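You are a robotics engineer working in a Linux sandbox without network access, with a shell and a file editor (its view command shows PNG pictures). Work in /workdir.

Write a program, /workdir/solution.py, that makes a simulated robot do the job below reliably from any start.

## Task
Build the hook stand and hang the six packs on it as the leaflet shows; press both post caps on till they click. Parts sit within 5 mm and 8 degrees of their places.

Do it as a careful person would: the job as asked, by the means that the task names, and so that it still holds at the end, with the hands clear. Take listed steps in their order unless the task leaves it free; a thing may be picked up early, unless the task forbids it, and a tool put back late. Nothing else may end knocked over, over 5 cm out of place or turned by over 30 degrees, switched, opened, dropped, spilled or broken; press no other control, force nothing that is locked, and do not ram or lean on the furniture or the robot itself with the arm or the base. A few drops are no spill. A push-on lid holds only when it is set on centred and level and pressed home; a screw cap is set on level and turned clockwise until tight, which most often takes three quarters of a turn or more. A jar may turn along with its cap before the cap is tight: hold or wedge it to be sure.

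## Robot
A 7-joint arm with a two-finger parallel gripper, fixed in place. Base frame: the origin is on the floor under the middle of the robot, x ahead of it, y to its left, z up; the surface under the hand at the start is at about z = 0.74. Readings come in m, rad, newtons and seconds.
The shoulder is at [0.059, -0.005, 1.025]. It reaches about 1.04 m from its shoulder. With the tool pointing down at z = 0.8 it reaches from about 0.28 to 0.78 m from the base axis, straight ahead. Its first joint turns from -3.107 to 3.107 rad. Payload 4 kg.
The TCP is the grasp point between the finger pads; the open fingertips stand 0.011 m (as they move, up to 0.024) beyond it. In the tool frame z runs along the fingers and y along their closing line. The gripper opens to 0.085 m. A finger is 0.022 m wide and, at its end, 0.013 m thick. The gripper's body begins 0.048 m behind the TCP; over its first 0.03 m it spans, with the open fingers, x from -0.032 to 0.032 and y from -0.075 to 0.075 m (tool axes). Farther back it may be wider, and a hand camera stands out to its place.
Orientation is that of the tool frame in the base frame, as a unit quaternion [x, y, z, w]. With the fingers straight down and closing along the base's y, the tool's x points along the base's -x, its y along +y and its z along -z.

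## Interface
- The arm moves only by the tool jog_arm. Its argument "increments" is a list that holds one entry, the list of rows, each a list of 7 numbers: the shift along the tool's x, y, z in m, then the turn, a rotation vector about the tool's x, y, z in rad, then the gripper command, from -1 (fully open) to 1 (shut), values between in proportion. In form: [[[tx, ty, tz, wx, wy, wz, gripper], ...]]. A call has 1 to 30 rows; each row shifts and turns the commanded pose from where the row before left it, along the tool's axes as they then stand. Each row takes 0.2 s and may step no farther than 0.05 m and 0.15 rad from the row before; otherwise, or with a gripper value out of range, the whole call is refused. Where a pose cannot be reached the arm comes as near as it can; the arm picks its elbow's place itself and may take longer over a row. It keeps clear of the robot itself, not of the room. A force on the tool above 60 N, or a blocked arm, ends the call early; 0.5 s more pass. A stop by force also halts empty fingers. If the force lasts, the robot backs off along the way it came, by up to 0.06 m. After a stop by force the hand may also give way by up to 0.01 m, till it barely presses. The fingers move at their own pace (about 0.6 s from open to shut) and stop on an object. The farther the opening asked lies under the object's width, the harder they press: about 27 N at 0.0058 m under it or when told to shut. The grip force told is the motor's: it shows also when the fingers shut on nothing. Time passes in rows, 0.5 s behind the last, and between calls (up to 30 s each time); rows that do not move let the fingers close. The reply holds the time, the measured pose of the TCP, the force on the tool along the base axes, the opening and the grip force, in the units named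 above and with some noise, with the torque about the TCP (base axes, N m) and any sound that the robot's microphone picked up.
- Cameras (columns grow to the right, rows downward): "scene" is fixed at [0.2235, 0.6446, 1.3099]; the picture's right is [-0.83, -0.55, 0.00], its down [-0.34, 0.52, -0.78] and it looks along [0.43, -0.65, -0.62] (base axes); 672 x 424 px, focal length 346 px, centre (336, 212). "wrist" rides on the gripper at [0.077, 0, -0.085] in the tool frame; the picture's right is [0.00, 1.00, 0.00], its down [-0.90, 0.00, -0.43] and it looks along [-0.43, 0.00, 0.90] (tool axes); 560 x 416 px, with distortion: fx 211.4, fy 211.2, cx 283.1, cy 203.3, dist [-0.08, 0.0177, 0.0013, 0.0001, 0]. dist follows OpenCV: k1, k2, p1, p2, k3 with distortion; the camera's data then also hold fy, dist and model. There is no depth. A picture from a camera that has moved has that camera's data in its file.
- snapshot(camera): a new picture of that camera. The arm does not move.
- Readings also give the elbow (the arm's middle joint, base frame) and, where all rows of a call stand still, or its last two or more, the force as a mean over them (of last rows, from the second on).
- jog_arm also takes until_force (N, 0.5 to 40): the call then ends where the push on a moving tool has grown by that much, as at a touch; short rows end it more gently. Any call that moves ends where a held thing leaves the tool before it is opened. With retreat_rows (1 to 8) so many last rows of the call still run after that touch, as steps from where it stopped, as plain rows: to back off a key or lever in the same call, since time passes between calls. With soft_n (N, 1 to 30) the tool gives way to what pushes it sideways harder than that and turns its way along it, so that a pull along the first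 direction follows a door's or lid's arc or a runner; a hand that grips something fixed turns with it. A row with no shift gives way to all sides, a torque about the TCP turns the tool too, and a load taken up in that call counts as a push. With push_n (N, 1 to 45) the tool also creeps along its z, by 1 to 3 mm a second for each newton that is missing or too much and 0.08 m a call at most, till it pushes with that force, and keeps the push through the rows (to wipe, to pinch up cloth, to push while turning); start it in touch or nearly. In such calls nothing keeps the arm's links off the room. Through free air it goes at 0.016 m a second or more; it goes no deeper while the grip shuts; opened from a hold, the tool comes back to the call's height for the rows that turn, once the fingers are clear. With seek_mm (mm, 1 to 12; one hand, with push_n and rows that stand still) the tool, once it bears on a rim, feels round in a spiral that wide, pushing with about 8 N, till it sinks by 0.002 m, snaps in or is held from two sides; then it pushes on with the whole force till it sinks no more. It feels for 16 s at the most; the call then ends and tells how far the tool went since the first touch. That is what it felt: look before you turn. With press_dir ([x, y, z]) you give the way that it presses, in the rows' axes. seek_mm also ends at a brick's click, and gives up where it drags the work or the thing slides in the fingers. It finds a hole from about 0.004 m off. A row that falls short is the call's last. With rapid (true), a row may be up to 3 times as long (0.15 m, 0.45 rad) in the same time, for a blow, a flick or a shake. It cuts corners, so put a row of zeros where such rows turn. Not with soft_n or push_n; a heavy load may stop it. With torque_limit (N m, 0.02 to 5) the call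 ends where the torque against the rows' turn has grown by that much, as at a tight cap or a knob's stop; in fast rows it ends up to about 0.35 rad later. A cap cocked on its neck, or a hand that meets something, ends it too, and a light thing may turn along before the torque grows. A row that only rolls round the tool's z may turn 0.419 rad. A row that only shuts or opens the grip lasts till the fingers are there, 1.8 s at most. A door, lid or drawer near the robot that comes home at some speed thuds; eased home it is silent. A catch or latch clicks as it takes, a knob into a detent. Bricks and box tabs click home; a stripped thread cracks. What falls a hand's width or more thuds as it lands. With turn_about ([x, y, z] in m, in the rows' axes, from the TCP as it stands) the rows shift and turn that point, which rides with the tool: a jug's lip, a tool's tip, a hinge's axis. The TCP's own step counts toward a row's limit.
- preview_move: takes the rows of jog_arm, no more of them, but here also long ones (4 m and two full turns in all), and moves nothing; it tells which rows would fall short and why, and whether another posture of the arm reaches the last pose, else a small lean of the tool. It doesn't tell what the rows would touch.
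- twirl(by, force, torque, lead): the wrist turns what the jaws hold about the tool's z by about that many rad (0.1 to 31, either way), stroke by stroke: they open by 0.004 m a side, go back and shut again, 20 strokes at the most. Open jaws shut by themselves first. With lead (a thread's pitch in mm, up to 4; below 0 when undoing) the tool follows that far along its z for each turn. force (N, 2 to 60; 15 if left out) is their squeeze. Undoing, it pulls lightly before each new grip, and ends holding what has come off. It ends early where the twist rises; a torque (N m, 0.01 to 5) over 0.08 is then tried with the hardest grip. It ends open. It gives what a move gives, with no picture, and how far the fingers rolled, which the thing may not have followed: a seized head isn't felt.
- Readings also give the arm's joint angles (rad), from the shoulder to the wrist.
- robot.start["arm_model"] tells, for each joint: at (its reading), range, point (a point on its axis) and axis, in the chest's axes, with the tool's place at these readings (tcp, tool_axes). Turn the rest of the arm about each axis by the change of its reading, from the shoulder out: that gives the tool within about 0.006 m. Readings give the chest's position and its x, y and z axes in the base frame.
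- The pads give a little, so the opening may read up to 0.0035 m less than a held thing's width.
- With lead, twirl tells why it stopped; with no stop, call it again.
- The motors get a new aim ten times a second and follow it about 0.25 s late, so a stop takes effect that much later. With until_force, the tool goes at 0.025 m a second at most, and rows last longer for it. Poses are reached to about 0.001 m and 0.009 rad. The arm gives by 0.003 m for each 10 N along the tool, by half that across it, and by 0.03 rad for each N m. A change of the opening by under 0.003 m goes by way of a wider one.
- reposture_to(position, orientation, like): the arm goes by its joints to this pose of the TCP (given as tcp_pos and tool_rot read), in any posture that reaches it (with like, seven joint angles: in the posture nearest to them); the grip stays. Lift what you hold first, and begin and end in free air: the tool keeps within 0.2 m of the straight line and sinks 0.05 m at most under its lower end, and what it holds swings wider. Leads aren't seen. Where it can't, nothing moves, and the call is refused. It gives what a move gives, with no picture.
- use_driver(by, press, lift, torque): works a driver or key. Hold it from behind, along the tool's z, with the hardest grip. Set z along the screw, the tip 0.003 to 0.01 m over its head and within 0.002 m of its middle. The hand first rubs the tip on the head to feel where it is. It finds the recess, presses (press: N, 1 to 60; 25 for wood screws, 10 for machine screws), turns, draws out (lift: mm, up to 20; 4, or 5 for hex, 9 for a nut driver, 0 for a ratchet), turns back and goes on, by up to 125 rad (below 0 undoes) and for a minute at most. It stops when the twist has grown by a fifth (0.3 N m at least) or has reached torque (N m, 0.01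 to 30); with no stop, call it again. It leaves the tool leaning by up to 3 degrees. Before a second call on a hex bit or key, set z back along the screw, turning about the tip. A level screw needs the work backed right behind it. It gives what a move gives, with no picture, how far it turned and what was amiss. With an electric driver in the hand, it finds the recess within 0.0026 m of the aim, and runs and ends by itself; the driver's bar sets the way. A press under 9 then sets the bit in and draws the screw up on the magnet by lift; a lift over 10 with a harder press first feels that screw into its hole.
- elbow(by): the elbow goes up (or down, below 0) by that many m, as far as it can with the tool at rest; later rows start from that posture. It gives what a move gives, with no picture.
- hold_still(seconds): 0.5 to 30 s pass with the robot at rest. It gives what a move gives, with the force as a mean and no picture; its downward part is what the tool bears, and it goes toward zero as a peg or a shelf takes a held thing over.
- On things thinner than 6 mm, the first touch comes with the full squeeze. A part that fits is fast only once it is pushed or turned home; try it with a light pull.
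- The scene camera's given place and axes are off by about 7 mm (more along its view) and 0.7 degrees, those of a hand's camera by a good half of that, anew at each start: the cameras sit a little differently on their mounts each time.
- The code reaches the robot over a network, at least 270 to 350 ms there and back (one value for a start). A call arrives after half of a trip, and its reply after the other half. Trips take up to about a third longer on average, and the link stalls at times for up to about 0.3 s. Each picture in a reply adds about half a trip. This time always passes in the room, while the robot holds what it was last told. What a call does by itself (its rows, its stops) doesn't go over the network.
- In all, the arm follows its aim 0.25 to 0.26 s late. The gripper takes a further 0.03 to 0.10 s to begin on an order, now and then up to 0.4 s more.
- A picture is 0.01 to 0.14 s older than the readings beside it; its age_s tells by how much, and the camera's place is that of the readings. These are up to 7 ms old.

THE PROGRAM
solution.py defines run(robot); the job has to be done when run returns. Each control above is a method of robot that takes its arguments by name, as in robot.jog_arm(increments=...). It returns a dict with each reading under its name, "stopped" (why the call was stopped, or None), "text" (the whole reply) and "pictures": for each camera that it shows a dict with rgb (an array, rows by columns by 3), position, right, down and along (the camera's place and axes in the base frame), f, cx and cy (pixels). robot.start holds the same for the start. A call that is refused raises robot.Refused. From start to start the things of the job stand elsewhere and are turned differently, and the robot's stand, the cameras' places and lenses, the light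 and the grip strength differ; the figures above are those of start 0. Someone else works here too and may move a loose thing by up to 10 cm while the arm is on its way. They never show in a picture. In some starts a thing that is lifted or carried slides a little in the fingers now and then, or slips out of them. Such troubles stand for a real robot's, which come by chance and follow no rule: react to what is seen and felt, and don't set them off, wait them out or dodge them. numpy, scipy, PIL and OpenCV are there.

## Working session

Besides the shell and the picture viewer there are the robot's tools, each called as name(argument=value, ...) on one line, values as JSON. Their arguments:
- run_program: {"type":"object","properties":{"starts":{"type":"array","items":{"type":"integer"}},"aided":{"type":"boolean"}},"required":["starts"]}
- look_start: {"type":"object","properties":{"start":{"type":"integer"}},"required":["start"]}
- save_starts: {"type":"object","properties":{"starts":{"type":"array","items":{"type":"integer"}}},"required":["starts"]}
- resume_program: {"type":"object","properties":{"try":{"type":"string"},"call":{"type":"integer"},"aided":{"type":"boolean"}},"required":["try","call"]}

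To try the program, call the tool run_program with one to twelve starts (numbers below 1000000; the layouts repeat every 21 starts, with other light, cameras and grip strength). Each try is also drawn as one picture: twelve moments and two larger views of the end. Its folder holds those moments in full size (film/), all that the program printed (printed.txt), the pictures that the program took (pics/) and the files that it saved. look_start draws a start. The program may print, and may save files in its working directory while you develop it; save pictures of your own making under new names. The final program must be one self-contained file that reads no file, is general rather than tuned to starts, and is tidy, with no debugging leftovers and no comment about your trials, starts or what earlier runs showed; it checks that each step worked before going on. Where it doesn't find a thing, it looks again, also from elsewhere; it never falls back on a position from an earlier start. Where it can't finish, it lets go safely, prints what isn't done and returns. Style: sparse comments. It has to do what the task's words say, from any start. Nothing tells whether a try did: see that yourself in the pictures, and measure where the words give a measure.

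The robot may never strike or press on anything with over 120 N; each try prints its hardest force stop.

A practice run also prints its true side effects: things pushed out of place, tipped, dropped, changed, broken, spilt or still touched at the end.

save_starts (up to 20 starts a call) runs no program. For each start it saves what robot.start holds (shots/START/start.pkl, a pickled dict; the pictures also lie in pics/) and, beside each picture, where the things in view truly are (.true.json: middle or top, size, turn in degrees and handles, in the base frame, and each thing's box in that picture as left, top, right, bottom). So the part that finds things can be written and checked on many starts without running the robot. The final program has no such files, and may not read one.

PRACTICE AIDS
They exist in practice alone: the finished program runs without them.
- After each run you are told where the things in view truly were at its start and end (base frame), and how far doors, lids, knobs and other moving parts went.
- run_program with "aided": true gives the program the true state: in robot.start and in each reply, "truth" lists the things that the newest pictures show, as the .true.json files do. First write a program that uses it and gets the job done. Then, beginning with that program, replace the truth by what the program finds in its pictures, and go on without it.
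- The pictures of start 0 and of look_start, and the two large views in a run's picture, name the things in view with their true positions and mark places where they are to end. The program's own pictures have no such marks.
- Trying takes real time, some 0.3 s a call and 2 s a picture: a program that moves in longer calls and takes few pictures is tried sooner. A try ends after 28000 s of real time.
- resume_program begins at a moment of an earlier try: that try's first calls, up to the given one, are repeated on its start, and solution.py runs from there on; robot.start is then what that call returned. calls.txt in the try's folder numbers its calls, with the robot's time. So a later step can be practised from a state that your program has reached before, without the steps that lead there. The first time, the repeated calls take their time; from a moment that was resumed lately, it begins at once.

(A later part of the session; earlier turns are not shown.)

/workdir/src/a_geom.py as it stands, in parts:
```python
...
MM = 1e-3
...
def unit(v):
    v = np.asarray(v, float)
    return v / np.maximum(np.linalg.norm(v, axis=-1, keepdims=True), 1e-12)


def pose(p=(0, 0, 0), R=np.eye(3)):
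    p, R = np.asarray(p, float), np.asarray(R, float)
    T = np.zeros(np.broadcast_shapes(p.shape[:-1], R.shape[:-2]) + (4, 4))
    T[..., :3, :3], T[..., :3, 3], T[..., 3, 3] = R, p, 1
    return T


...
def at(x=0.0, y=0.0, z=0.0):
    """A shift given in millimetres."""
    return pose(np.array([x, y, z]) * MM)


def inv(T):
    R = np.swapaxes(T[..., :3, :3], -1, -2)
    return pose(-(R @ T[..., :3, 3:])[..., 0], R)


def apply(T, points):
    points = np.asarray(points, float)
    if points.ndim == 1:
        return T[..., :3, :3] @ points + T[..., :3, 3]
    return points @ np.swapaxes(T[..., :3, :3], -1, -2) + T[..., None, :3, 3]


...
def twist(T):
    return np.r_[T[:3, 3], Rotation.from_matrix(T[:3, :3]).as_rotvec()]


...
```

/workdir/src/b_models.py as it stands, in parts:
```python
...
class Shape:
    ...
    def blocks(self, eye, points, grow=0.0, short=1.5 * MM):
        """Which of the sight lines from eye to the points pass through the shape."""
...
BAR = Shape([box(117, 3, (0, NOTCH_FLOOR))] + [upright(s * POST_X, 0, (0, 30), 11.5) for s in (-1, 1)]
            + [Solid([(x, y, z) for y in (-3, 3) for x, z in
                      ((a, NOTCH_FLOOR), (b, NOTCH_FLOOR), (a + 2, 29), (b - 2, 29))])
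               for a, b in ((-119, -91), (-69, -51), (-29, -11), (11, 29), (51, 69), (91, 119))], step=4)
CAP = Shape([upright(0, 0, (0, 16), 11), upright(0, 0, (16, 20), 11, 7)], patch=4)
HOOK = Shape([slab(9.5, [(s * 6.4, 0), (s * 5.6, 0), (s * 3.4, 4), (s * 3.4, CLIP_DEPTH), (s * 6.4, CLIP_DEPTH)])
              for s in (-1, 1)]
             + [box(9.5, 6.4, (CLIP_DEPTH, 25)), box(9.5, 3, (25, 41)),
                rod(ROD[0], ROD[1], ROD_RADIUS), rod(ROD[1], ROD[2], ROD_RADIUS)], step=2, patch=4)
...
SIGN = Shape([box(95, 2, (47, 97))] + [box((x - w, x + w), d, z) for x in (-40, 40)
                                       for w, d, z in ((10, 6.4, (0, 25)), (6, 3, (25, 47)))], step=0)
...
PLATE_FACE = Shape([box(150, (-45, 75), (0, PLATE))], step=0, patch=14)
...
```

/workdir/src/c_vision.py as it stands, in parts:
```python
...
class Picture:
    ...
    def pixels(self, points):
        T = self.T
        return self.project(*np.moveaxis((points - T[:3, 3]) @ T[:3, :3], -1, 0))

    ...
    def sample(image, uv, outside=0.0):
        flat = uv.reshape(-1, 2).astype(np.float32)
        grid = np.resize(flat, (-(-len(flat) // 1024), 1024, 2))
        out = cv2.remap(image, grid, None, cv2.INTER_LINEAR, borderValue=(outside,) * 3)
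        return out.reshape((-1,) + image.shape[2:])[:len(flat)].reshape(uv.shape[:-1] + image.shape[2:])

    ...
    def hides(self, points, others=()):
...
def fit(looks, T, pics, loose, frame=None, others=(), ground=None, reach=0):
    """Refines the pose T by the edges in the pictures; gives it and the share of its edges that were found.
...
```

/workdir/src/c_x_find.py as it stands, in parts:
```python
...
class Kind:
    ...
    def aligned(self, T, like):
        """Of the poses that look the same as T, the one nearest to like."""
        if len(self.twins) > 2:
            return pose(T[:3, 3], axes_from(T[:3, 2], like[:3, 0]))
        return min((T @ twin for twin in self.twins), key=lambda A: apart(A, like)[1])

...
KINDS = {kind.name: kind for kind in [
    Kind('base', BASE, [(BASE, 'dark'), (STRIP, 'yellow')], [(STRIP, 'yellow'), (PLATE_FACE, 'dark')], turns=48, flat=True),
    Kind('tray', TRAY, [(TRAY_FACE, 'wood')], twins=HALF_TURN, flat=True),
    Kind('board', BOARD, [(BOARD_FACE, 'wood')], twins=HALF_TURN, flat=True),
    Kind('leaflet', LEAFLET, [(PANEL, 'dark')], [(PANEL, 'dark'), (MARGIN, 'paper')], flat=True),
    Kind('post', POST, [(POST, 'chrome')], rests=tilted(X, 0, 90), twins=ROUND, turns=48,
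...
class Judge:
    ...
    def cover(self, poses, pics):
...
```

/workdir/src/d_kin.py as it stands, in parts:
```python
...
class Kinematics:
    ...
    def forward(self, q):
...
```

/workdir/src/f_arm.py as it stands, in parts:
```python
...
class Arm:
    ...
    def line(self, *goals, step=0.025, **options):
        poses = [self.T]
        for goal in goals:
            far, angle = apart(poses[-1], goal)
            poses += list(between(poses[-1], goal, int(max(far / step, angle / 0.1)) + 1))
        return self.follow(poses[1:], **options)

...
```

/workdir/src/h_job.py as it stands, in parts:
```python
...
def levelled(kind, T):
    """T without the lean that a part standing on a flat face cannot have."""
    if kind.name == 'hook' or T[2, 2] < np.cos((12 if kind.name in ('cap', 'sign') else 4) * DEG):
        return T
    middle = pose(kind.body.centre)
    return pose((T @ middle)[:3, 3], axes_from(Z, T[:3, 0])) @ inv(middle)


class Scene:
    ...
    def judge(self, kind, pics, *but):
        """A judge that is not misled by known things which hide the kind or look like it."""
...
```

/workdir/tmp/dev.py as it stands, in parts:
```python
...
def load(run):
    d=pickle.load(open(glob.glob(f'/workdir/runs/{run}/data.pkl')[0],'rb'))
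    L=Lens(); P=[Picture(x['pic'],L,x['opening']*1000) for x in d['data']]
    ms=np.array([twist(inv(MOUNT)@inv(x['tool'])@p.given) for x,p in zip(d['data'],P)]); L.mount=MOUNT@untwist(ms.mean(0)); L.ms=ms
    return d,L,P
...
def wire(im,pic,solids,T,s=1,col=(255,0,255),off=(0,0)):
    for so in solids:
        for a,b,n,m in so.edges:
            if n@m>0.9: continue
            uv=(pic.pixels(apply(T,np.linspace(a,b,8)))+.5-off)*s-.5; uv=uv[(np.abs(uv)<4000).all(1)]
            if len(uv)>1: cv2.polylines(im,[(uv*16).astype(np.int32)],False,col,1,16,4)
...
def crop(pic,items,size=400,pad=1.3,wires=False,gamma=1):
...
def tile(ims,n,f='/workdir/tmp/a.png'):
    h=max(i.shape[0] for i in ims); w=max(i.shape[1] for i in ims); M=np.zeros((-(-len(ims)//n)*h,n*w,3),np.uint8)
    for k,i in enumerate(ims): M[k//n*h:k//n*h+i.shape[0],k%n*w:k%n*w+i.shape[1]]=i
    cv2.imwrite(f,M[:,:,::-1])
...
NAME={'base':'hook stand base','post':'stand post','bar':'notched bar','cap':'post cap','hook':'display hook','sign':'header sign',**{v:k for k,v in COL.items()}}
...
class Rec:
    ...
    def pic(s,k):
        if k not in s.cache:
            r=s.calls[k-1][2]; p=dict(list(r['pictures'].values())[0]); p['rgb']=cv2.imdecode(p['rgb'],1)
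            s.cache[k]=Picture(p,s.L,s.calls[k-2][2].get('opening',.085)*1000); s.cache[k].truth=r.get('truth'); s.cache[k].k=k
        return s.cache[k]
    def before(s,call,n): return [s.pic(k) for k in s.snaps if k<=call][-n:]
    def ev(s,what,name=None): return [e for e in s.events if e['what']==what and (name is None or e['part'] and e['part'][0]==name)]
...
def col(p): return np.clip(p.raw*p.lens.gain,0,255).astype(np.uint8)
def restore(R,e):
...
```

```bash
cd /workdir && sed -n 18,34p runs/011_start112/log.txt | cut -c1-220; cat > tmp/t10.py <<'EOF'
exec(open('tmp/dev.py').read())
acc,ref=[],[]
for f in glob.glob('runs/01[01]_*/rec.pkl'):
    d=pickle.load(open(f,'rb')); K=Kinematics(d['start'])
    for c in d['calls']:
        if c[0]=='reposture_to':
            q=np.array(c[1]['like']); J=K.forward(q[None])[1][0]; s=np.linspace(0,1,12)[:,None]
            P=np.concatenate([J[a]*(1-s)+J[b]*s for a,b in((2,3),(3,5),(5,6))]); dd=np.linalg.norm(P[:,:2]-[-.055,.165],axis=1)
            (ref if 'refused' in c[2] else acc).append((dd.min(),dd.argmin(),P[dd.argmin(),2],*K.shoulder[:2],f[5:17], np.abs(np.array(c[2].get('joint angles',q))-q).max()))
for r in sorted(acc)[:12]: print('ok',*[round(float(v),3) if not isinstance(v,str) else v for v in r])
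for r in sorted(set(ref)): print('ref',*[round(float(v),3) if not isinstance(v,str) else v for v in r])
print(sorted(round(float(r[-1]),2) for r in acc)[-10:])
EOF
python3 tmp/t10.py
```

```text
70 194s c91 pick post 1 0.44 [0.9 12.1] [0.7 1.0 0.9 1.3 -2.3 25.0]  <err -1.7,0.0,0.8 t0/0>
73 200s c91 grip False 16 16.30 30.50 [-0.100 0.500 0.700] [-0.1 -0.7 1.0 -5.2 -2.1 -3.8] 
79 212s c92 in hand 0.71 [-0.085 0.038 -0.061 -0.191 -1.137 -0.011] 0.72 [-0.272 0.073 -0.307 0.084 0.239 -0.027]  <err -1.1,-0.8,1.0 t0/0>
79 212s c93 stand 0.05 0.39 [0.068 -0.347 0.005 -0.003 -0.007 0.227] 
97 255s c98 stand anew 0.47 [0.0 -0.1 0.0 -0.0 -0.0 -1.6] 
101 263s c99 in hand 0.80 [-0.010 0.058 -0.025 -0.228 1.381 -0.018] 0.81 [0.0 0.1 -0.1 -0.0 7.0 -0.0]  <err -0.5,0.1,0.9 t0/0>
106 272s c99 in True [0.9 0.2 -1.3 -1.5 3.4 1.2] 1.31 [0.200 -0.200 0.800] False 
120 300s c101 placed post 0.13 6.98 2.65 [-3.3 5.7 2.2 -8.6 45.4 -5.0]  <err -89.0,-74.0,65.0 t3/108>
130 327s c105 placed post 0.13 3.75 3.91 [6.6 -6.2 1.7 -59.7 -33.1 8.6]  <err -95.7,-71.0,64.4 t4/108>
130 327s c105 --- a post 
138 356s c113 inspect post 0.44  <err -1.9,-0.7,0.0 t0/0>
138 356s c113 neighbour sign 0.82 1.12  <err -1.2,-0.0,-0.9 t5/0>
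138 356s c114 neighbour bar 0.63 0.14  <err -1.6,-0.8,0.3 t1/0>
138 356s c120 plan post 0.23 1 False 48 0.14 
143 373s c122 pick post 1 0.42 [0.8 11.8] [0.7 1.3 -0.0 6.4 -3.9 -6.0]  <err -1.2,-0.4,-0.0 t0/0>
149 382s c122 grip False 16 15.40 30.90 [-0.200 0.900 -1.200] [-0.2 0.4 0.6 -3.0 -11.6 -4.1] 
155 394s c123 in hand 0.56 [-0.085 0.021 -0.055 0.439 -0.901 0.002] 0.58 [-0.485 0.055 -0.030 1.041 1.240 0.004]  <err -2.4,-0.1,-0.0 t0/0>
ok 0.092 17.0 1.357 0.06 0.0 011_start111 0.066
ok 0.111 18.0 1.342 0.06 0.0 011_start111 0.062
ok 0.118 9.0 1.365 0.06 0.0 010_start15/ 0.02
ok 0.119 11.0 1.428 0.06 0.0 010_start15/ 0.028
ok 0.124 13.0 1.425 0.06 0.0 011_start111 0.061
ok 0.127 11.0 1.431 0.06 0.0 011_start120 0.02
ok 0.13 11.0 1.44 0.06 0.0 011_start112 0.007
ok 0.132 11.0 1.44 0.06 0.0 011_start112 0.007
ok 0.143 0.0 1.168 0.06 0.0 010_start15/ 0.008
ok 0.143 19.0 1.325 0.06 0.0 011_start111 0.194
ok 0.144 11.0 1.442 0.06 0.0 011_start112 0.025
ok 0.146 11.0 1.442 0.06 0.0 011_start112 0.032
ref 0.069 17.0 1.354 0.06 0.0 011_start111 0.0
ref 0.081 11.0 1.419 0.06 0.0 011_start109 0.0
ref 0.085 11.0 1.421 0.06 -0.0 011_start106 0.0
ref 0.097 11.0 1.431 0.06 0.0 011_start105 0.0
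ref 0.098 11.0 1.431 0.06 0.0 010_start21/ 0.0
ref 0.117 11.0 1.432 0.06 0.0 011_start109 0.0
ref 0.119 11.0 1.432 0.06 -0.0 011_start106 0.0
ref 0.126 11.0 1.437 0.06 0.0 011_start105 0.0
ref 0.127 11.0 1.437 0.06 0.0 010_start21/ 0.0
ref 0.223 0.0 1.234 0.06 0.0 010_start10/ 0.0
ref 0.26 0.0 1.224 0.06 0.0 011_start120 0.0
[0.2, 0.21, 0.21, 0.22, 0.22, 0.22, 0.22, 0.25, 0.25, 0.25]
```

View /workdir/runs/011_start112/film.png

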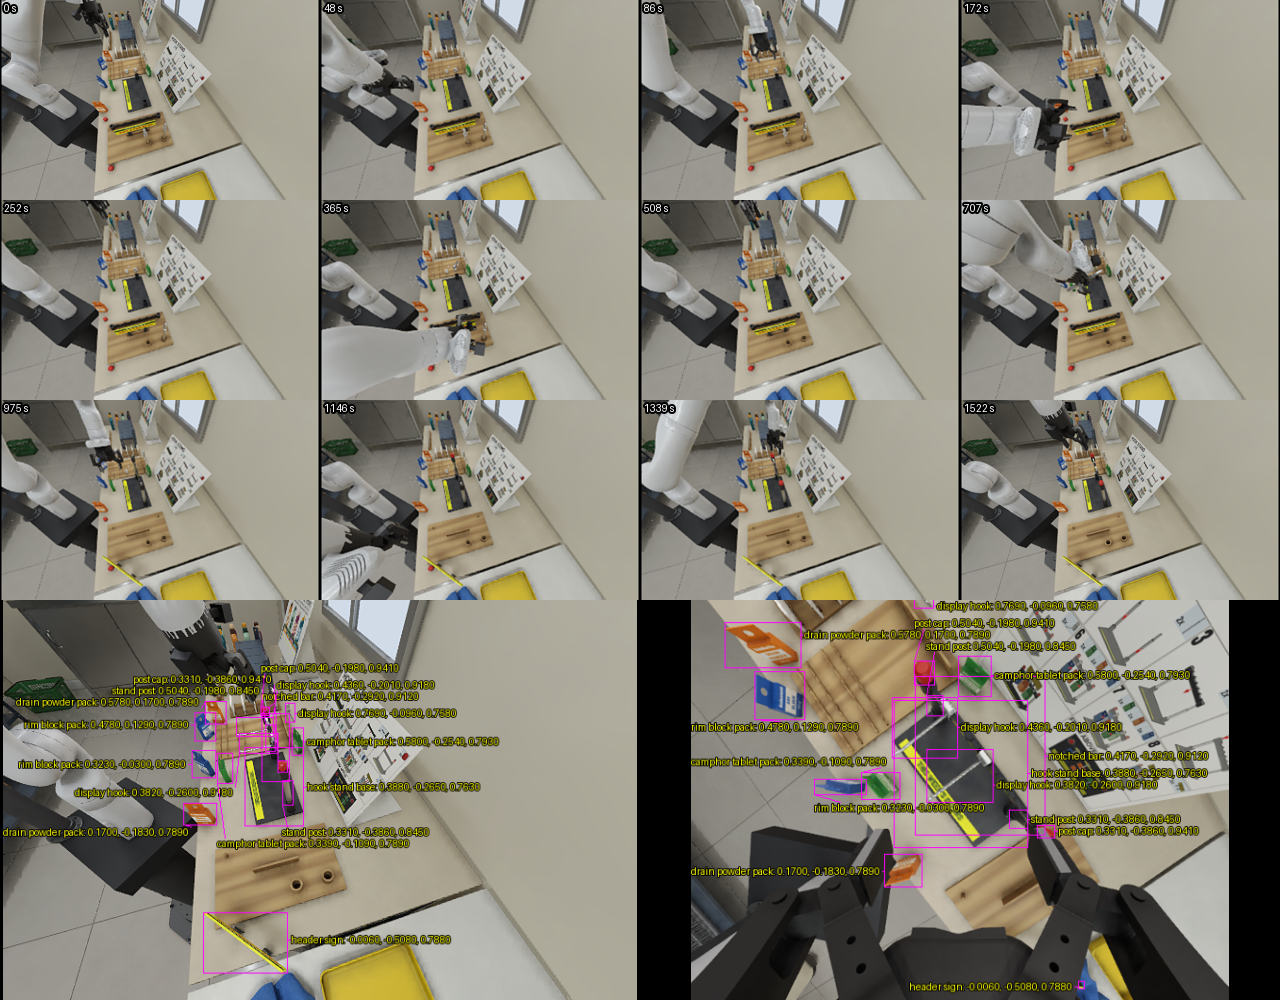

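```bash
cd /workdir && cat >> tmp/dev.py <<'EOF'
def calls(R,a,b,F=np.eye(4)):
    for k in range(a,b+1):
        n,kw,r=R.calls[k-1]
        if 'tcp_pos' not in r: print(k,n,r.get('refused','')); continue
        T=inv(F)@pose(r['tcp_pos'],Rotation.from_quat(r['tool_rot']).as_matrix())
        print(k,n[:6],len(kw['increments'][0]) if 'increments' in kw else '',{a:b for a,b in kw.items() if a not in('increments','position','orientation','like','press_dir','seconds')} or '',f"{r['time_s']:.0f}s",(T[:3,3]*1000).round(1),'z',T[:3,2].round(2),'x',T[:3,0].round(2),'F',r['contact_force'],'op',round(r['opening']*1000,1),(r['stopped'] or '')[:40],r.get('heard') or '')
def tr(R,k,name):
    return [(np.round(np.array(t['centre'])*1000).tolist(),t['tilt'],t['yaw']) for t in R.calls[k-1][2].get('truth') or [] if t['name']==NAME[name]]
EOF
cat > tmp/t11.py <<'EOF'
exec(open('tmp/dev.py').read())
R=Rec('011_start112'); e=R.ev('in')[0]
calls(R,100,120,e['stand'])
for k in R.snaps:
    if 95<k<131: print(k,tr(R,k,'post'))
tile([col(R.pic(k)) for k in R.snaps if 78<k<131][:9],3)
EOF
python3 tmp/t11.py
```

```text
100 hold_s   263s [-129.4   41.2  209.2] z [-0.  0. -1.] x [-0.87  0.5   0.  ] F [-0.3, -0.4, -1.3] op 15.3  
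101 snapshot 
102 jog_ar 1 {'until_force': 5} 264s [-129.5   41.3  208.7] z [ 0.01 -0.   -1.  ] x [-0.87  0.5  -0.01] F [-0.6, -0.9, -0.9] op 15.3  
103 jog_ar 2  266s [-128.4   41.   209.9] z [-0.   -0.01 -1.  ] x [-0.87  0.5   0.  ] F [-1.2, -0.5, -0.5] op 15.3  
104 jog_ar 2  267s [-129.7   40.2  209.2] z [ 0.01 -0.   -1.  ] x [-0.87  0.5  -0.01] F [-0.8, -0.4, -0.8] op 15.3  
105 jog_ar 2  268s [-129.4   41.2  208.9] z [ 0.01 -0.   -1.  ] x [-0.87  0.5  -0.01] F [0.6, -0.9, -0.8] op 15.3  
106 jog_ar 15 {'until_force': 10} 272s [-129.9   41.6  158.5] z [-0.  0. -1.] x [-0.87  0.5   0.  ] F [0.2, -0.2, 0.8] op 15.3 stopped in row 15: the force on the tool 
107 jog_ar 1  274s [-129.9   41.5  158.5] z [-0.  0. -1.] x [-0.87  0.5   0.  ] F [0.0, 0.3, -1.0] op 24.9  
108 jog_ar 3 {'until_force': 8} 276s [-129.2   41.8  183.3] z [-0.  0. -1.] x [-0.87  0.5   0.  ] F [0.2, 0.4, -0.8] op 24.9  
109 jog_ar 2  277s [-128.6   39.7  220.6] z [-0.  0. -1.] x [-0.87  0.5   0.  ] F [0.2, -0.5, 0.3] op 24.9  
110 jog_ar 1  278s [-128.6   39.9  220.2] z [-0.  0. -1.] x [-0.87  0.5   0.  ] F [0.2, -0.6, -0.7] op 85.0  
111 repost   282s [-51.6  28.6 220.9] z [-0.75  0.04 -0.66] x [-0.16  0.96  0.24] F [-0.4, -0.6, 0.2] op 85.0  
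112 repost   284s [-51.7  28.8 170.7] z [-0.76  0.04 -0.65] x [-0.16  0.96  0.24] F [-0.9, -0.2, -0.8] op 85.0  
113 hold_s   285s [-51.7  28.8 170.7] z [-0.75  0.04 -0.66] x [-0.16  0.96  0.24] F [0.3, -0.1, 0.4] op 85.0  
114 snapshot 
115 repost   288s [-44.3   1.9 250.6] z [-0.75  0.04 -0.66] x [-0.16  0.96  0.23] F [0.8, -0.4, 0.6] op 85.0  
116 repost   293s [ -46.5 -130.3  156.9] z [ 0.18 -0.37 -0.91] x [-0.33  0.85 -0.41] F [-1.1, 0.8, -0.1] op 85.0  
117 repost   297s [-173.6  -25.3  221.3] z [ 0.48  0.58 -0.66] x [-0.6   0.76  0.23] F [-1.0, -0.5, -0.6] op 85.0  
118 repost   298s [-172.9  -25.   170.9] z [ 0.48  0.58 -0.66] x [-0.6   0.76  0.23] F [-0.2, 0.1, 0.2] op 85.0  
119 hold_s   300s [-172.8  -25.   171. ] z [ 0.48  0.58 -0.66] x [-0.6   0.76  0.23] F [0.3, 0.8, -0.8] op 85.0  
120 snapshot 
97 [([495.0, -71.0, 959.0], 31, -44.0), ([196.0, -588.0, 845.0], 0, -135.0)]
101 [([523.0, -178.0, 896.0], 0, -60.0), ([196.0, -588.0, 845.0], 0, -135.0)]
114 [([615.0, -109.0, 782.0], 108, -67.0), ([196.0, -588.0, 845.0], 0, -135.0)]
120 [([615.0, -109.0, 782.0], 108, -67.0), ([196.0, -588.0, 845.0], 0, -135.0)]
125 [([615.0, -109.0, 782.0], 108, -67.0), ([196.0, -588.0, 845.0], 0, -135.0)]
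130 [([615.0, -109.0, 782.0], 108, -67.0), ([196.0, -588.0, 845.0], 0, -135.0)]
```

View /workdir/tmp/a.png

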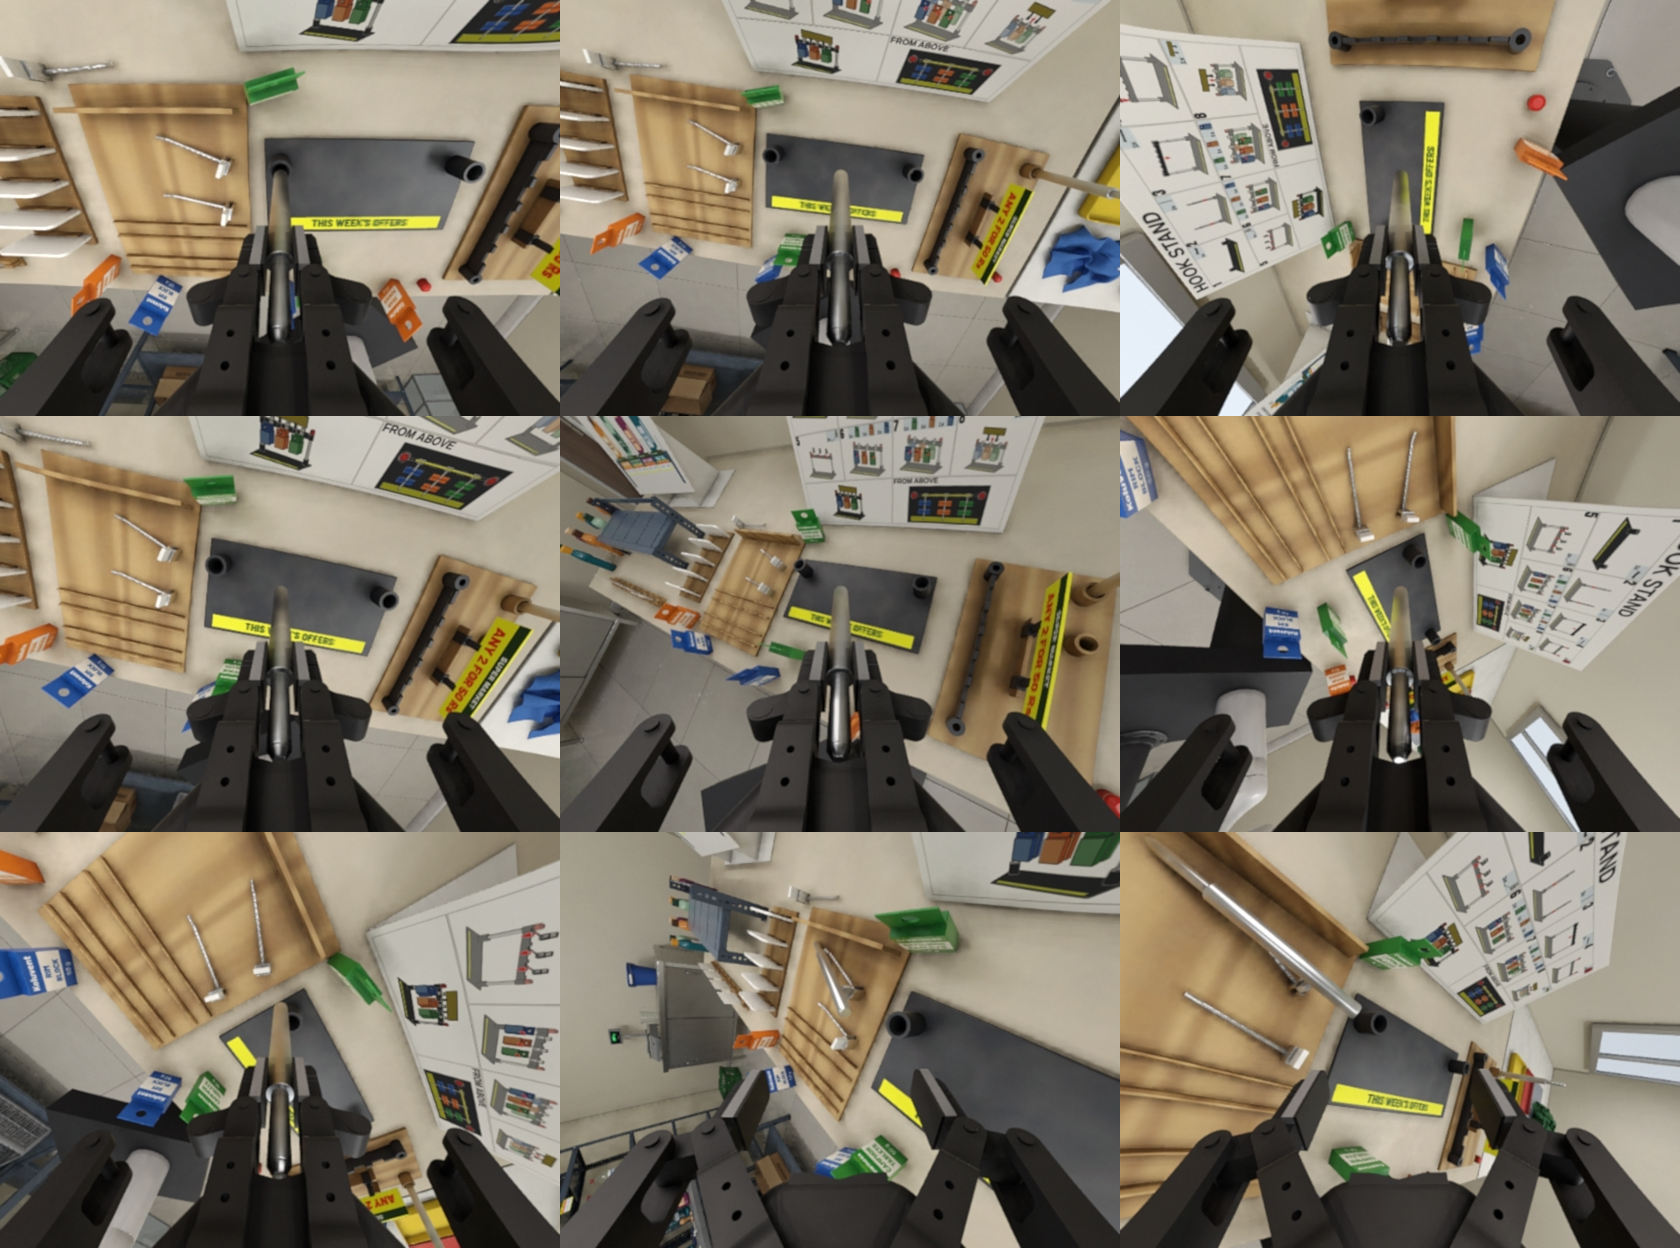

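```bash
cd /workdir && cat > tmp/t11.py <<'EOF'
exec(open('tmp/dev.py').read())
ims=[]
for run,what,name,idx in (('011_start120','inspect','bar',(0,2)),('011_start112','inspect','bar',(0,)),('011_start112','placed','bar',(0,))):
    R=Rec(run)
    for i in idx:
        e=R.ev(what,name)[i]
        for p in R.before(e['call'],2): ims.append(crop(p,[(BAR,e['part'][1],'dark')],420,1.15))
R=Rec('011_start120')
for e in R.ev('pick','cap')[:2]:
    p=R.before(e['call'],1)[0]; im=col(p); wire(im,p,CAP.solids,e['part'][1]); ims.append(im[:,70:490])
R=Rec('011_start112')
for e in R.ev('pick','hook')[2:4]:
    p=R.before(e['call'],1)[0]; im=col(p); wire(im,p,HOOK.solids,e['part'][1]); ims.append(im[:,70:490])
tile(ims,4)
EOF
python3 tmp/t11.py
```

```text
(no output)
```

View /workdir/tmp/a.png

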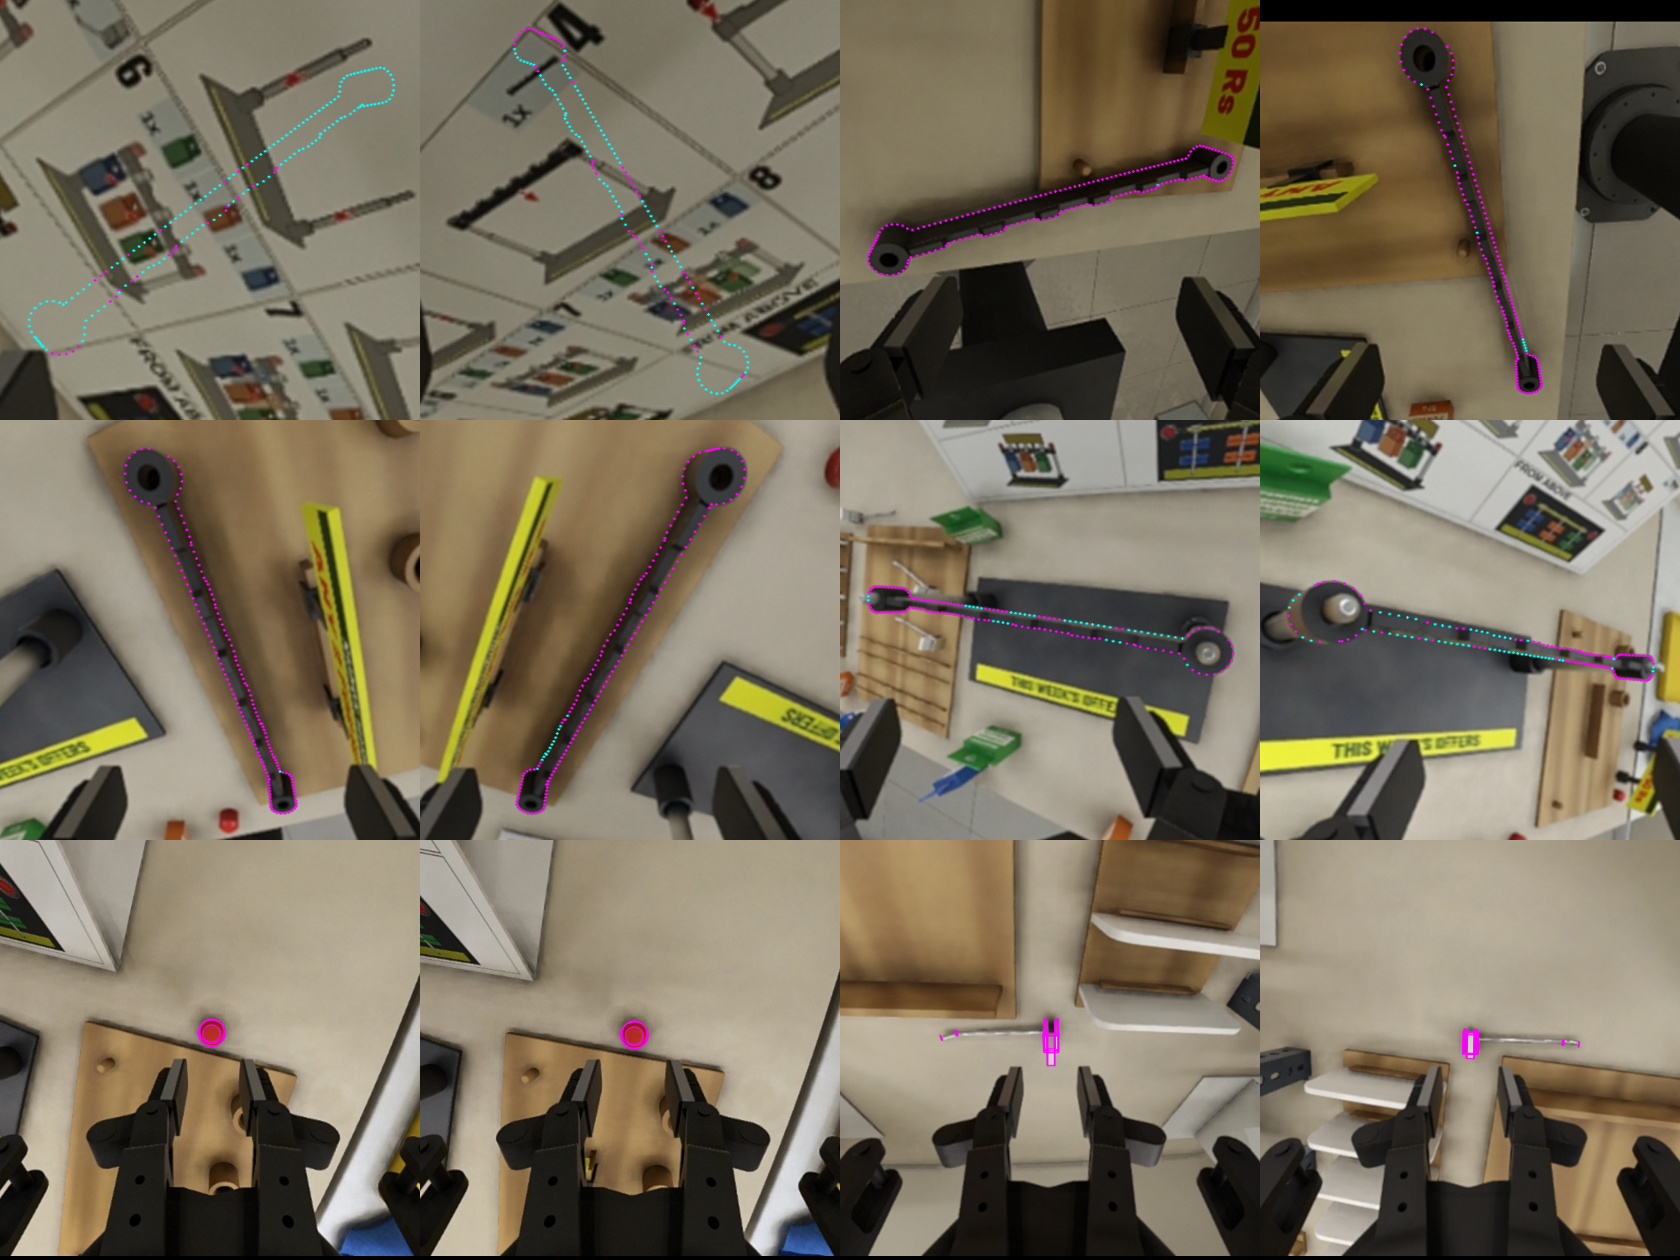

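```bash
cd /workdir && cat > tmp/t11.py <<'EOF'
exec(open('tmp/dev.py').read())
def show(run,what,name,idx,n):
    R=Rec(run)
    for i in idx:
        e=R.ev(what,name)[i]; j=restore(R,e); part=j.parts[e['part'][2]]; P=R.before(e['call'],n); k=KINDS[name]; J=j.judge(k,P,part); T=e['part'][1]
        print(run,what,name,i,'cover',J.cover(T[None],P).round(2),'share',round(fit(k.edges,T,P,k.loose,T@pose(k.body.centre),J.others)[1],2),round(fit(k.edges,T,P,k.loose,T@pose(k.body.centre))[1],2),
          [(m,int(P[0].hides(apply(T,k.body.edge),[o]).mean()*100)) for m,o in enumerate(J.others) if P[0].hides(apply(T,k.body.edge),[o]).any()][:3],P[0].hides(apply(T,k.body.edge)).mean().round(2))
show('011_start120','pick','cap',(0,1,2),1)
show('011_start112','pick','hook',(0,1,2,3),1)
show('011_start120','inspect','bar',(1,2,3),2)
show('011_start112','inspect','bar',(0,1),2)
R=Rec('011_start112')
for e in R.ev('stand')[:6]:
    p=R.before(e['call'],1)[0]; pts=apply(e['stand'],PLATE_FACE.skin[PLATE_FACE.skin_area[:,2]>0]); c=p.sample(p.raw*p.lens.gain,p.pixels(pts)); print(np.quantile(c,[.1,.5,.9],axis=0).round().ravel())
for run,i in (('011_start112',0),('011_start120',1),('011_start120',2)):
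    R=Rec(run); e=R.ev('inspect','bar')[i]
    for p in R.before(e['call'],2):
        T=e['part'][1]; pts=apply(T,BAR.skin); pts=pts[~BAR.blocks(apply(inv(T),p.T[:3,3]),BAR.skin,-1e-4)]; c=p.sample(p.raw*p.lens.gain,p.pixels(pts)); print('bar',np.quantile(c,[.1,.5,.9],axis=0).round().ravel())
EOF
python3 tmp/t11.py
```

```text
011_start120 pick cap 0 cover [0.77] share 0.0 0.0 [] 0.0
011_start120 pick cap 1 cover [0.85] share 0.0 0.0 [] 0.0
011_start120 pick cap 2 cover [0.76] share 0.8 0.8 [] 0.0
011_start112 pick hook 0 cover [0.86] share 0.63 0.63 [] 0.0
011_start112 pick hook 1 cover [0.76] share 0.68 0.68 [] 0.0
011_start112 pick hook 2 cover [0.38] share 0.62 0.62 [] 0.0
011_start112 pick hook 3 cover [0.71] share 0.76 0.76 [] 0.0
011_start120 inspect bar 1 cover [0.11] share 0.74 0.72 [(2, 21)] 0.0
011_start120 inspect bar 2 cover [0.47] share 0.87 0.87 [] 0.0
011_start120 inspect bar 3 cover [0.19] share 0.72 0.72 [] 0.0
011_start112 inspect bar 0 cover [0.24] share 0.65 0.65 [] 0.0
011_start112 inspect bar 1 cover [0.26] share 0.91 0.91 [] 0.0
[ 66.  65.  65.  94.  94.  94. 116. 116. 116.]
[ 72.  71.  70.  99.  99.  96. 130. 117. 114.]
[ 0.  0.  0.  0.  0.  0. 81. 81. 81.]
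[60. 60. 57. 77. 78. 78. 88. 88. 89.]
[43. 43. 44. 69. 70. 70. 97. 96. 95.]
[ 49.  35.  26.  91.  80.  79. 129. 118. 116.]
bar [46. 36. 22. 58. 48. 35. 85. 70. 59.]
bar [37. 27. 15. 45. 36. 25. 74. 63. 55.]
bar [ 24.  18.  10.  50.  41.  32. 123. 109.  93.]
bar [42. 30. 17. 61. 53. 42. 97. 86. 78.]
bar [21. 13.  7. 34. 30. 22. 94. 89. 82.]
bar [ 46.  43.  31.  79.  65.  54. 113. 103.  86.]
```

```bash
cd /workdir && cat > tmp/t11.py <<'EOF'
exec(open('tmp/dev.py').read())
R=Rec('011_start120')
calls(R,121,129); print(R.calls[122][1]); print([ (k,np.sum(R.calls[k-1][1]['increments'][0],0)) for k in (126,127)])
calls(R,226,233)
calls(R,323,331)
for k in R.snaps:
    if 318<k<340: print(k,tr(R,k,'cap'))
for k in range(324,333): print(k,tr(R,k,'cap'))
EOF
python3 tmp/t11.py
```

```text
121 jog_ar 1  339s [ 546.4 -120.2  925.7] z [ 0.18 -0.54 -0.82] x [ 0.95 -0.12  0.29] F [-0.2, 0.2, 0.2] op 38.4  
122 repost   342s [ 532.1  -81.4 1053.3] z [ 0.19 -0.55 -0.82] x [ 0.95 -0.11  0.29] F [-0.7, 0.2, -0.5] op 38.4  
123 repost   345s [ 570.4 -158.9  956.5] z [ 0.06 -0.25 -0.97] x [ 0.23 -0.94  0.26] F [-0.1, 1.3, -0.4] op 38.4  
124 hold_s   346s [ 570.3 -158.8  956.5] z [ 0.06 -0.25 -0.97] x [ 0.23 -0.94  0.26] F [0.1, 0.1, 0.4] op 38.4  
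125 snapshot 
126 jog_ar 1  348s [ 569.8 -162.8  944. ] z [ 0.06 -0.25 -0.97] x [ 0.23 -0.94  0.26] F [0.3, -0.5, 0.1] op 38.4  
127 jog_ar 5 {'until_force': 5} 351s [ 574.6 -174.9  895.4] z [ 0.06 -0.25 -0.97] x [ 0.23 -0.94  0.26] F [0.4, -0.1, -0.5] op 38.4  
128 jog_ar 1  352s [ 574.6 -174.8  895.9] z [ 0.06 -0.25 -0.97] x [ 0.23 -0.94  0.26] F [-0.2, -0.3, -0.4] op 38.4  
129 jog_ar 3  353s [ 571.2 -159.4  957.2] z [ 0.06 -0.25 -0.97] x [ 0.23 -0.94  0.26] F [0.3, 0.1, 0.6] op 38.4  
{'position': [0.570083018111856, -0.1591789515403366, 0.9564409113867333], 'like': [-0.17544174191850684, 0.534278944100644, -0.013668925999380313, 1.4693535832604914, 0.28613520019086097, 1.0520555536877139, -1.3030035282726076], 'orientation': [0.7786860754313464, -0.6136863279183117, 0.1025159666670647, 0.08079333780568415]}
[(126, array([-0.   , -0.   ,  0.015, -0.   , -0.001, -0.   ,  0.106])), (127, array([-0.001, -0.002,  0.047, -0.   , -0.001, -0.   ,  0.529]))]
226 jog_ar 1  569s [379.9  -9.1 819.9] z [-0.05  0.25 -0.97] x [ 0.19 -0.95 -0.26] F [-0.6, -0.3, -0.9] op 27.9  
227 jog_ar 5 {'until_force': 5} 572s [376.9   0.9 778.9] z [-0.05  0.25 -0.97] x [ 0.18 -0.95 -0.26] F [0.0, 0.3, 0.7] op 27.9  
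228 jog_ar 2  573s [377.7   2.7 777.3] z [-0.05  0.25 -0.97] x [ 0.19 -0.95 -0.26] F [0.0, 0.5, 1.2] op 27.9  
229 jog_ar 2  574s [377.5   1.5 777.4] z [-0.05  0.25 -0.97] x [ 0.18 -0.95 -0.26] F [-0.2, -0.5, -0.1] op 27.9  
230 jog_ar 1  576s [378.    1.3 777.6] z [-0.05  0.25 -0.97] x [ 0.18 -0.95 -0.26] F [0.4, -0.2, -0.8] op 6.1  
231 jog_ar 5 {'until_force': 15} 578s [378.8   0.9 824.2] z [-0.05  0.25 -0.97] x [ 0.18 -0.95 -0.26] F [0.4, 0.0, -1.2] op 6.1  
232 repost   581s [378.2   1.6 905.2] z [-0.05  0.25 -0.97] x [ 0.19 -0.95 -0.26] F [0.2, 0.2, 0.4] op 0.0  
233 hold_s   583s [378.    1.7 905.2] z [-0.04  0.25 -0.97] x [ 0.18 -0.95 -0.26] F [-0.2, -0.3, 0.3] op 0.0  
323 snapshot 
324 jog_ar 1  814s [ 699.1 -128.3  815.8] z [ 0.26  0.01 -0.97] x [-0.96 -0.05 -0.26] F [1.0, 0.0, 0.7] op 44.2  
325 jog_ar 5 {'until_force': 5} 817s [ 710.7 -128.3  771.9] z [ 0.26  0.02 -0.97] x [-0.96 -0.06 -0.26] F [0.3, 0.4, 0.1] op 44.2  
326 jog_ar 2  818s [ 711.4 -127.4  771.8] z [ 0.26  0.02 -0.97] x [-0.96 -0.06 -0.26] F [0.2, -0.2, -0.3] op 44.2  
327 jog_ar 2  819s [ 709.1 -128.6  771.7] z [ 0.26  0.01 -0.97] x [-0.96 -0.05 -0.26] F [-1.4, -1.0, -0.2] op 44.2  
328 jog_ar 2  820s [ 710.  -127.   772.9] z [ 0.26  0.01 -0.97] x [-0.96 -0.06 -0.26] F [0.5, -0.1, -0.7] op 44.2  
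329 jog_ar 1  822s [ 710.1 -127.2  772.3] z [ 0.26  0.01 -0.97] x [-0.96 -0.06 -0.26] F [-0.3, -0.1, -0.1] op 0.0  
330 jog_ar 1  824s [ 710.1 -127.2  772.4] z [ 0.26  0.01 -0.97] x [-0.96 -0.06 -0.26] F [-0.2, 0.8, 0.3] op 43.5  
331 jog_ar 3  825s [ 693.6 -128.6  829.6] z [ 0.26  0.01 -0.97] x [-0.96 -0.06 -0.26] F [0.3, 0.4, 0.0] op 43.5  
319 [([715.0, -128.0, 750.0], 0, 146.0), ([531.0, -184.0, 758.0], 0, -92.0)]
323 [([715.0, -128.0, 750.0], 0, 146.0), ([531.0, -184.0, 758.0], 0, -92.0)]
338 [([737.0, -214.0, 750.0], 0, 144.0), ([531.0, -184.0, 758.0], 0, -92.0)]
324 [([728.0, -178.0, 750.0], 0, 146.0), ([531.0, -184.0, 758.0], 0, -92.0)]
325 [([737.0, -214.0, 750.0], 0, 144.0), ([531.0, -184.0, 758.0], 0, -92.0)]
326 [([737.0, -214.0, 750.0], 0, 144.0), ([531.0, -184.0, 758.0], 0, -92.0)]
327 [([737.0, -214.0, 750.0], 0, 144.0), ([531.0, -184.0, 758.0], 0, -92.0)]
328 [([737.0, -214.0, 750.0], 0, 144.0), ([531.0, -184.0, 758.0], 0, -92.0)]
329 [([737.0, -214.0, 750.0], 0, 144.0), ([531.0, -184.0, 758.0], 0, -92.0)]
330 [([737.0, -214.0, 750.0], 0, 144.0), ([531.0, -184.0, 758.0], 0, -92.0)]
331 [([737.0, -214.0, 750.0], 0, 144.0), ([531.0, -184.0, 758.0], 0, -92.0)]
332 [([737.0, -214.0, 750.0], 0, 144.0), ([531.0, -184.0, 758.0], 0, -92.0)]
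```

```bash
cd /workdir && cat > tmp/t11.py <<'EOF'
exec(open('tmp/dev.py').read())
ims=[]
def flat(p,T,y,s=5):
    x,z=np.meshgrid(np.arange(-110,110,1/s),np.arange(110,-5,-1/s)); pts=np.stack([x,0*x+y,z],-1)*MM
    im=p.sample(col(p),p.pixels(apply(T,pts.reshape(-1,3))).reshape(*x.shape,2))
    for zz in (0,25,47,82,97): cv2.line(im,(0,int((110-zz)*s)),(60,int((110-zz)*s)),(255,0,255),1); cv2.line(im,(1040,int((110-zz)*s)),(1100,int((110-zz)*s)),(255,0,255),1)
    return im
R=Rec('011_start120')
e=R.ev('plan')[0]; j=restore(R,e); part=[p for p in j.parts if p.kind.name=='sign'][0]; T=levelled(part.kind,part.T)
T=j.board@at(0,5,12); print(twist(inv(T)@KINDS['sign'].aligned(levelled(part.kind,part.T),T))*1000)
c=apply(T,SIGN.centre); P=[R.pic(k) for k in R.snaps]
sc=[(abs(unit(p.T[:3,3]-c)@T[:3,1])/np.linalg.norm(p.T[:3,3]-c)*p.sample(p.clear,p.pixels(apply(T,SIGN.corners))).mean()**2,k) for k,p in enumerate(P)]
for s,k in sorted(sc)[::-1][:2]:
    ims.append(flat(P[k],T,2*np.sign((P[k].T[:3,3]-c)@T[:3,1])))
tile(ims,1)
EOF
python3 tmp/t11.py
```

```text
[-0.7    0.05   1.289 -0.55  -0.006  0.72 ]
```

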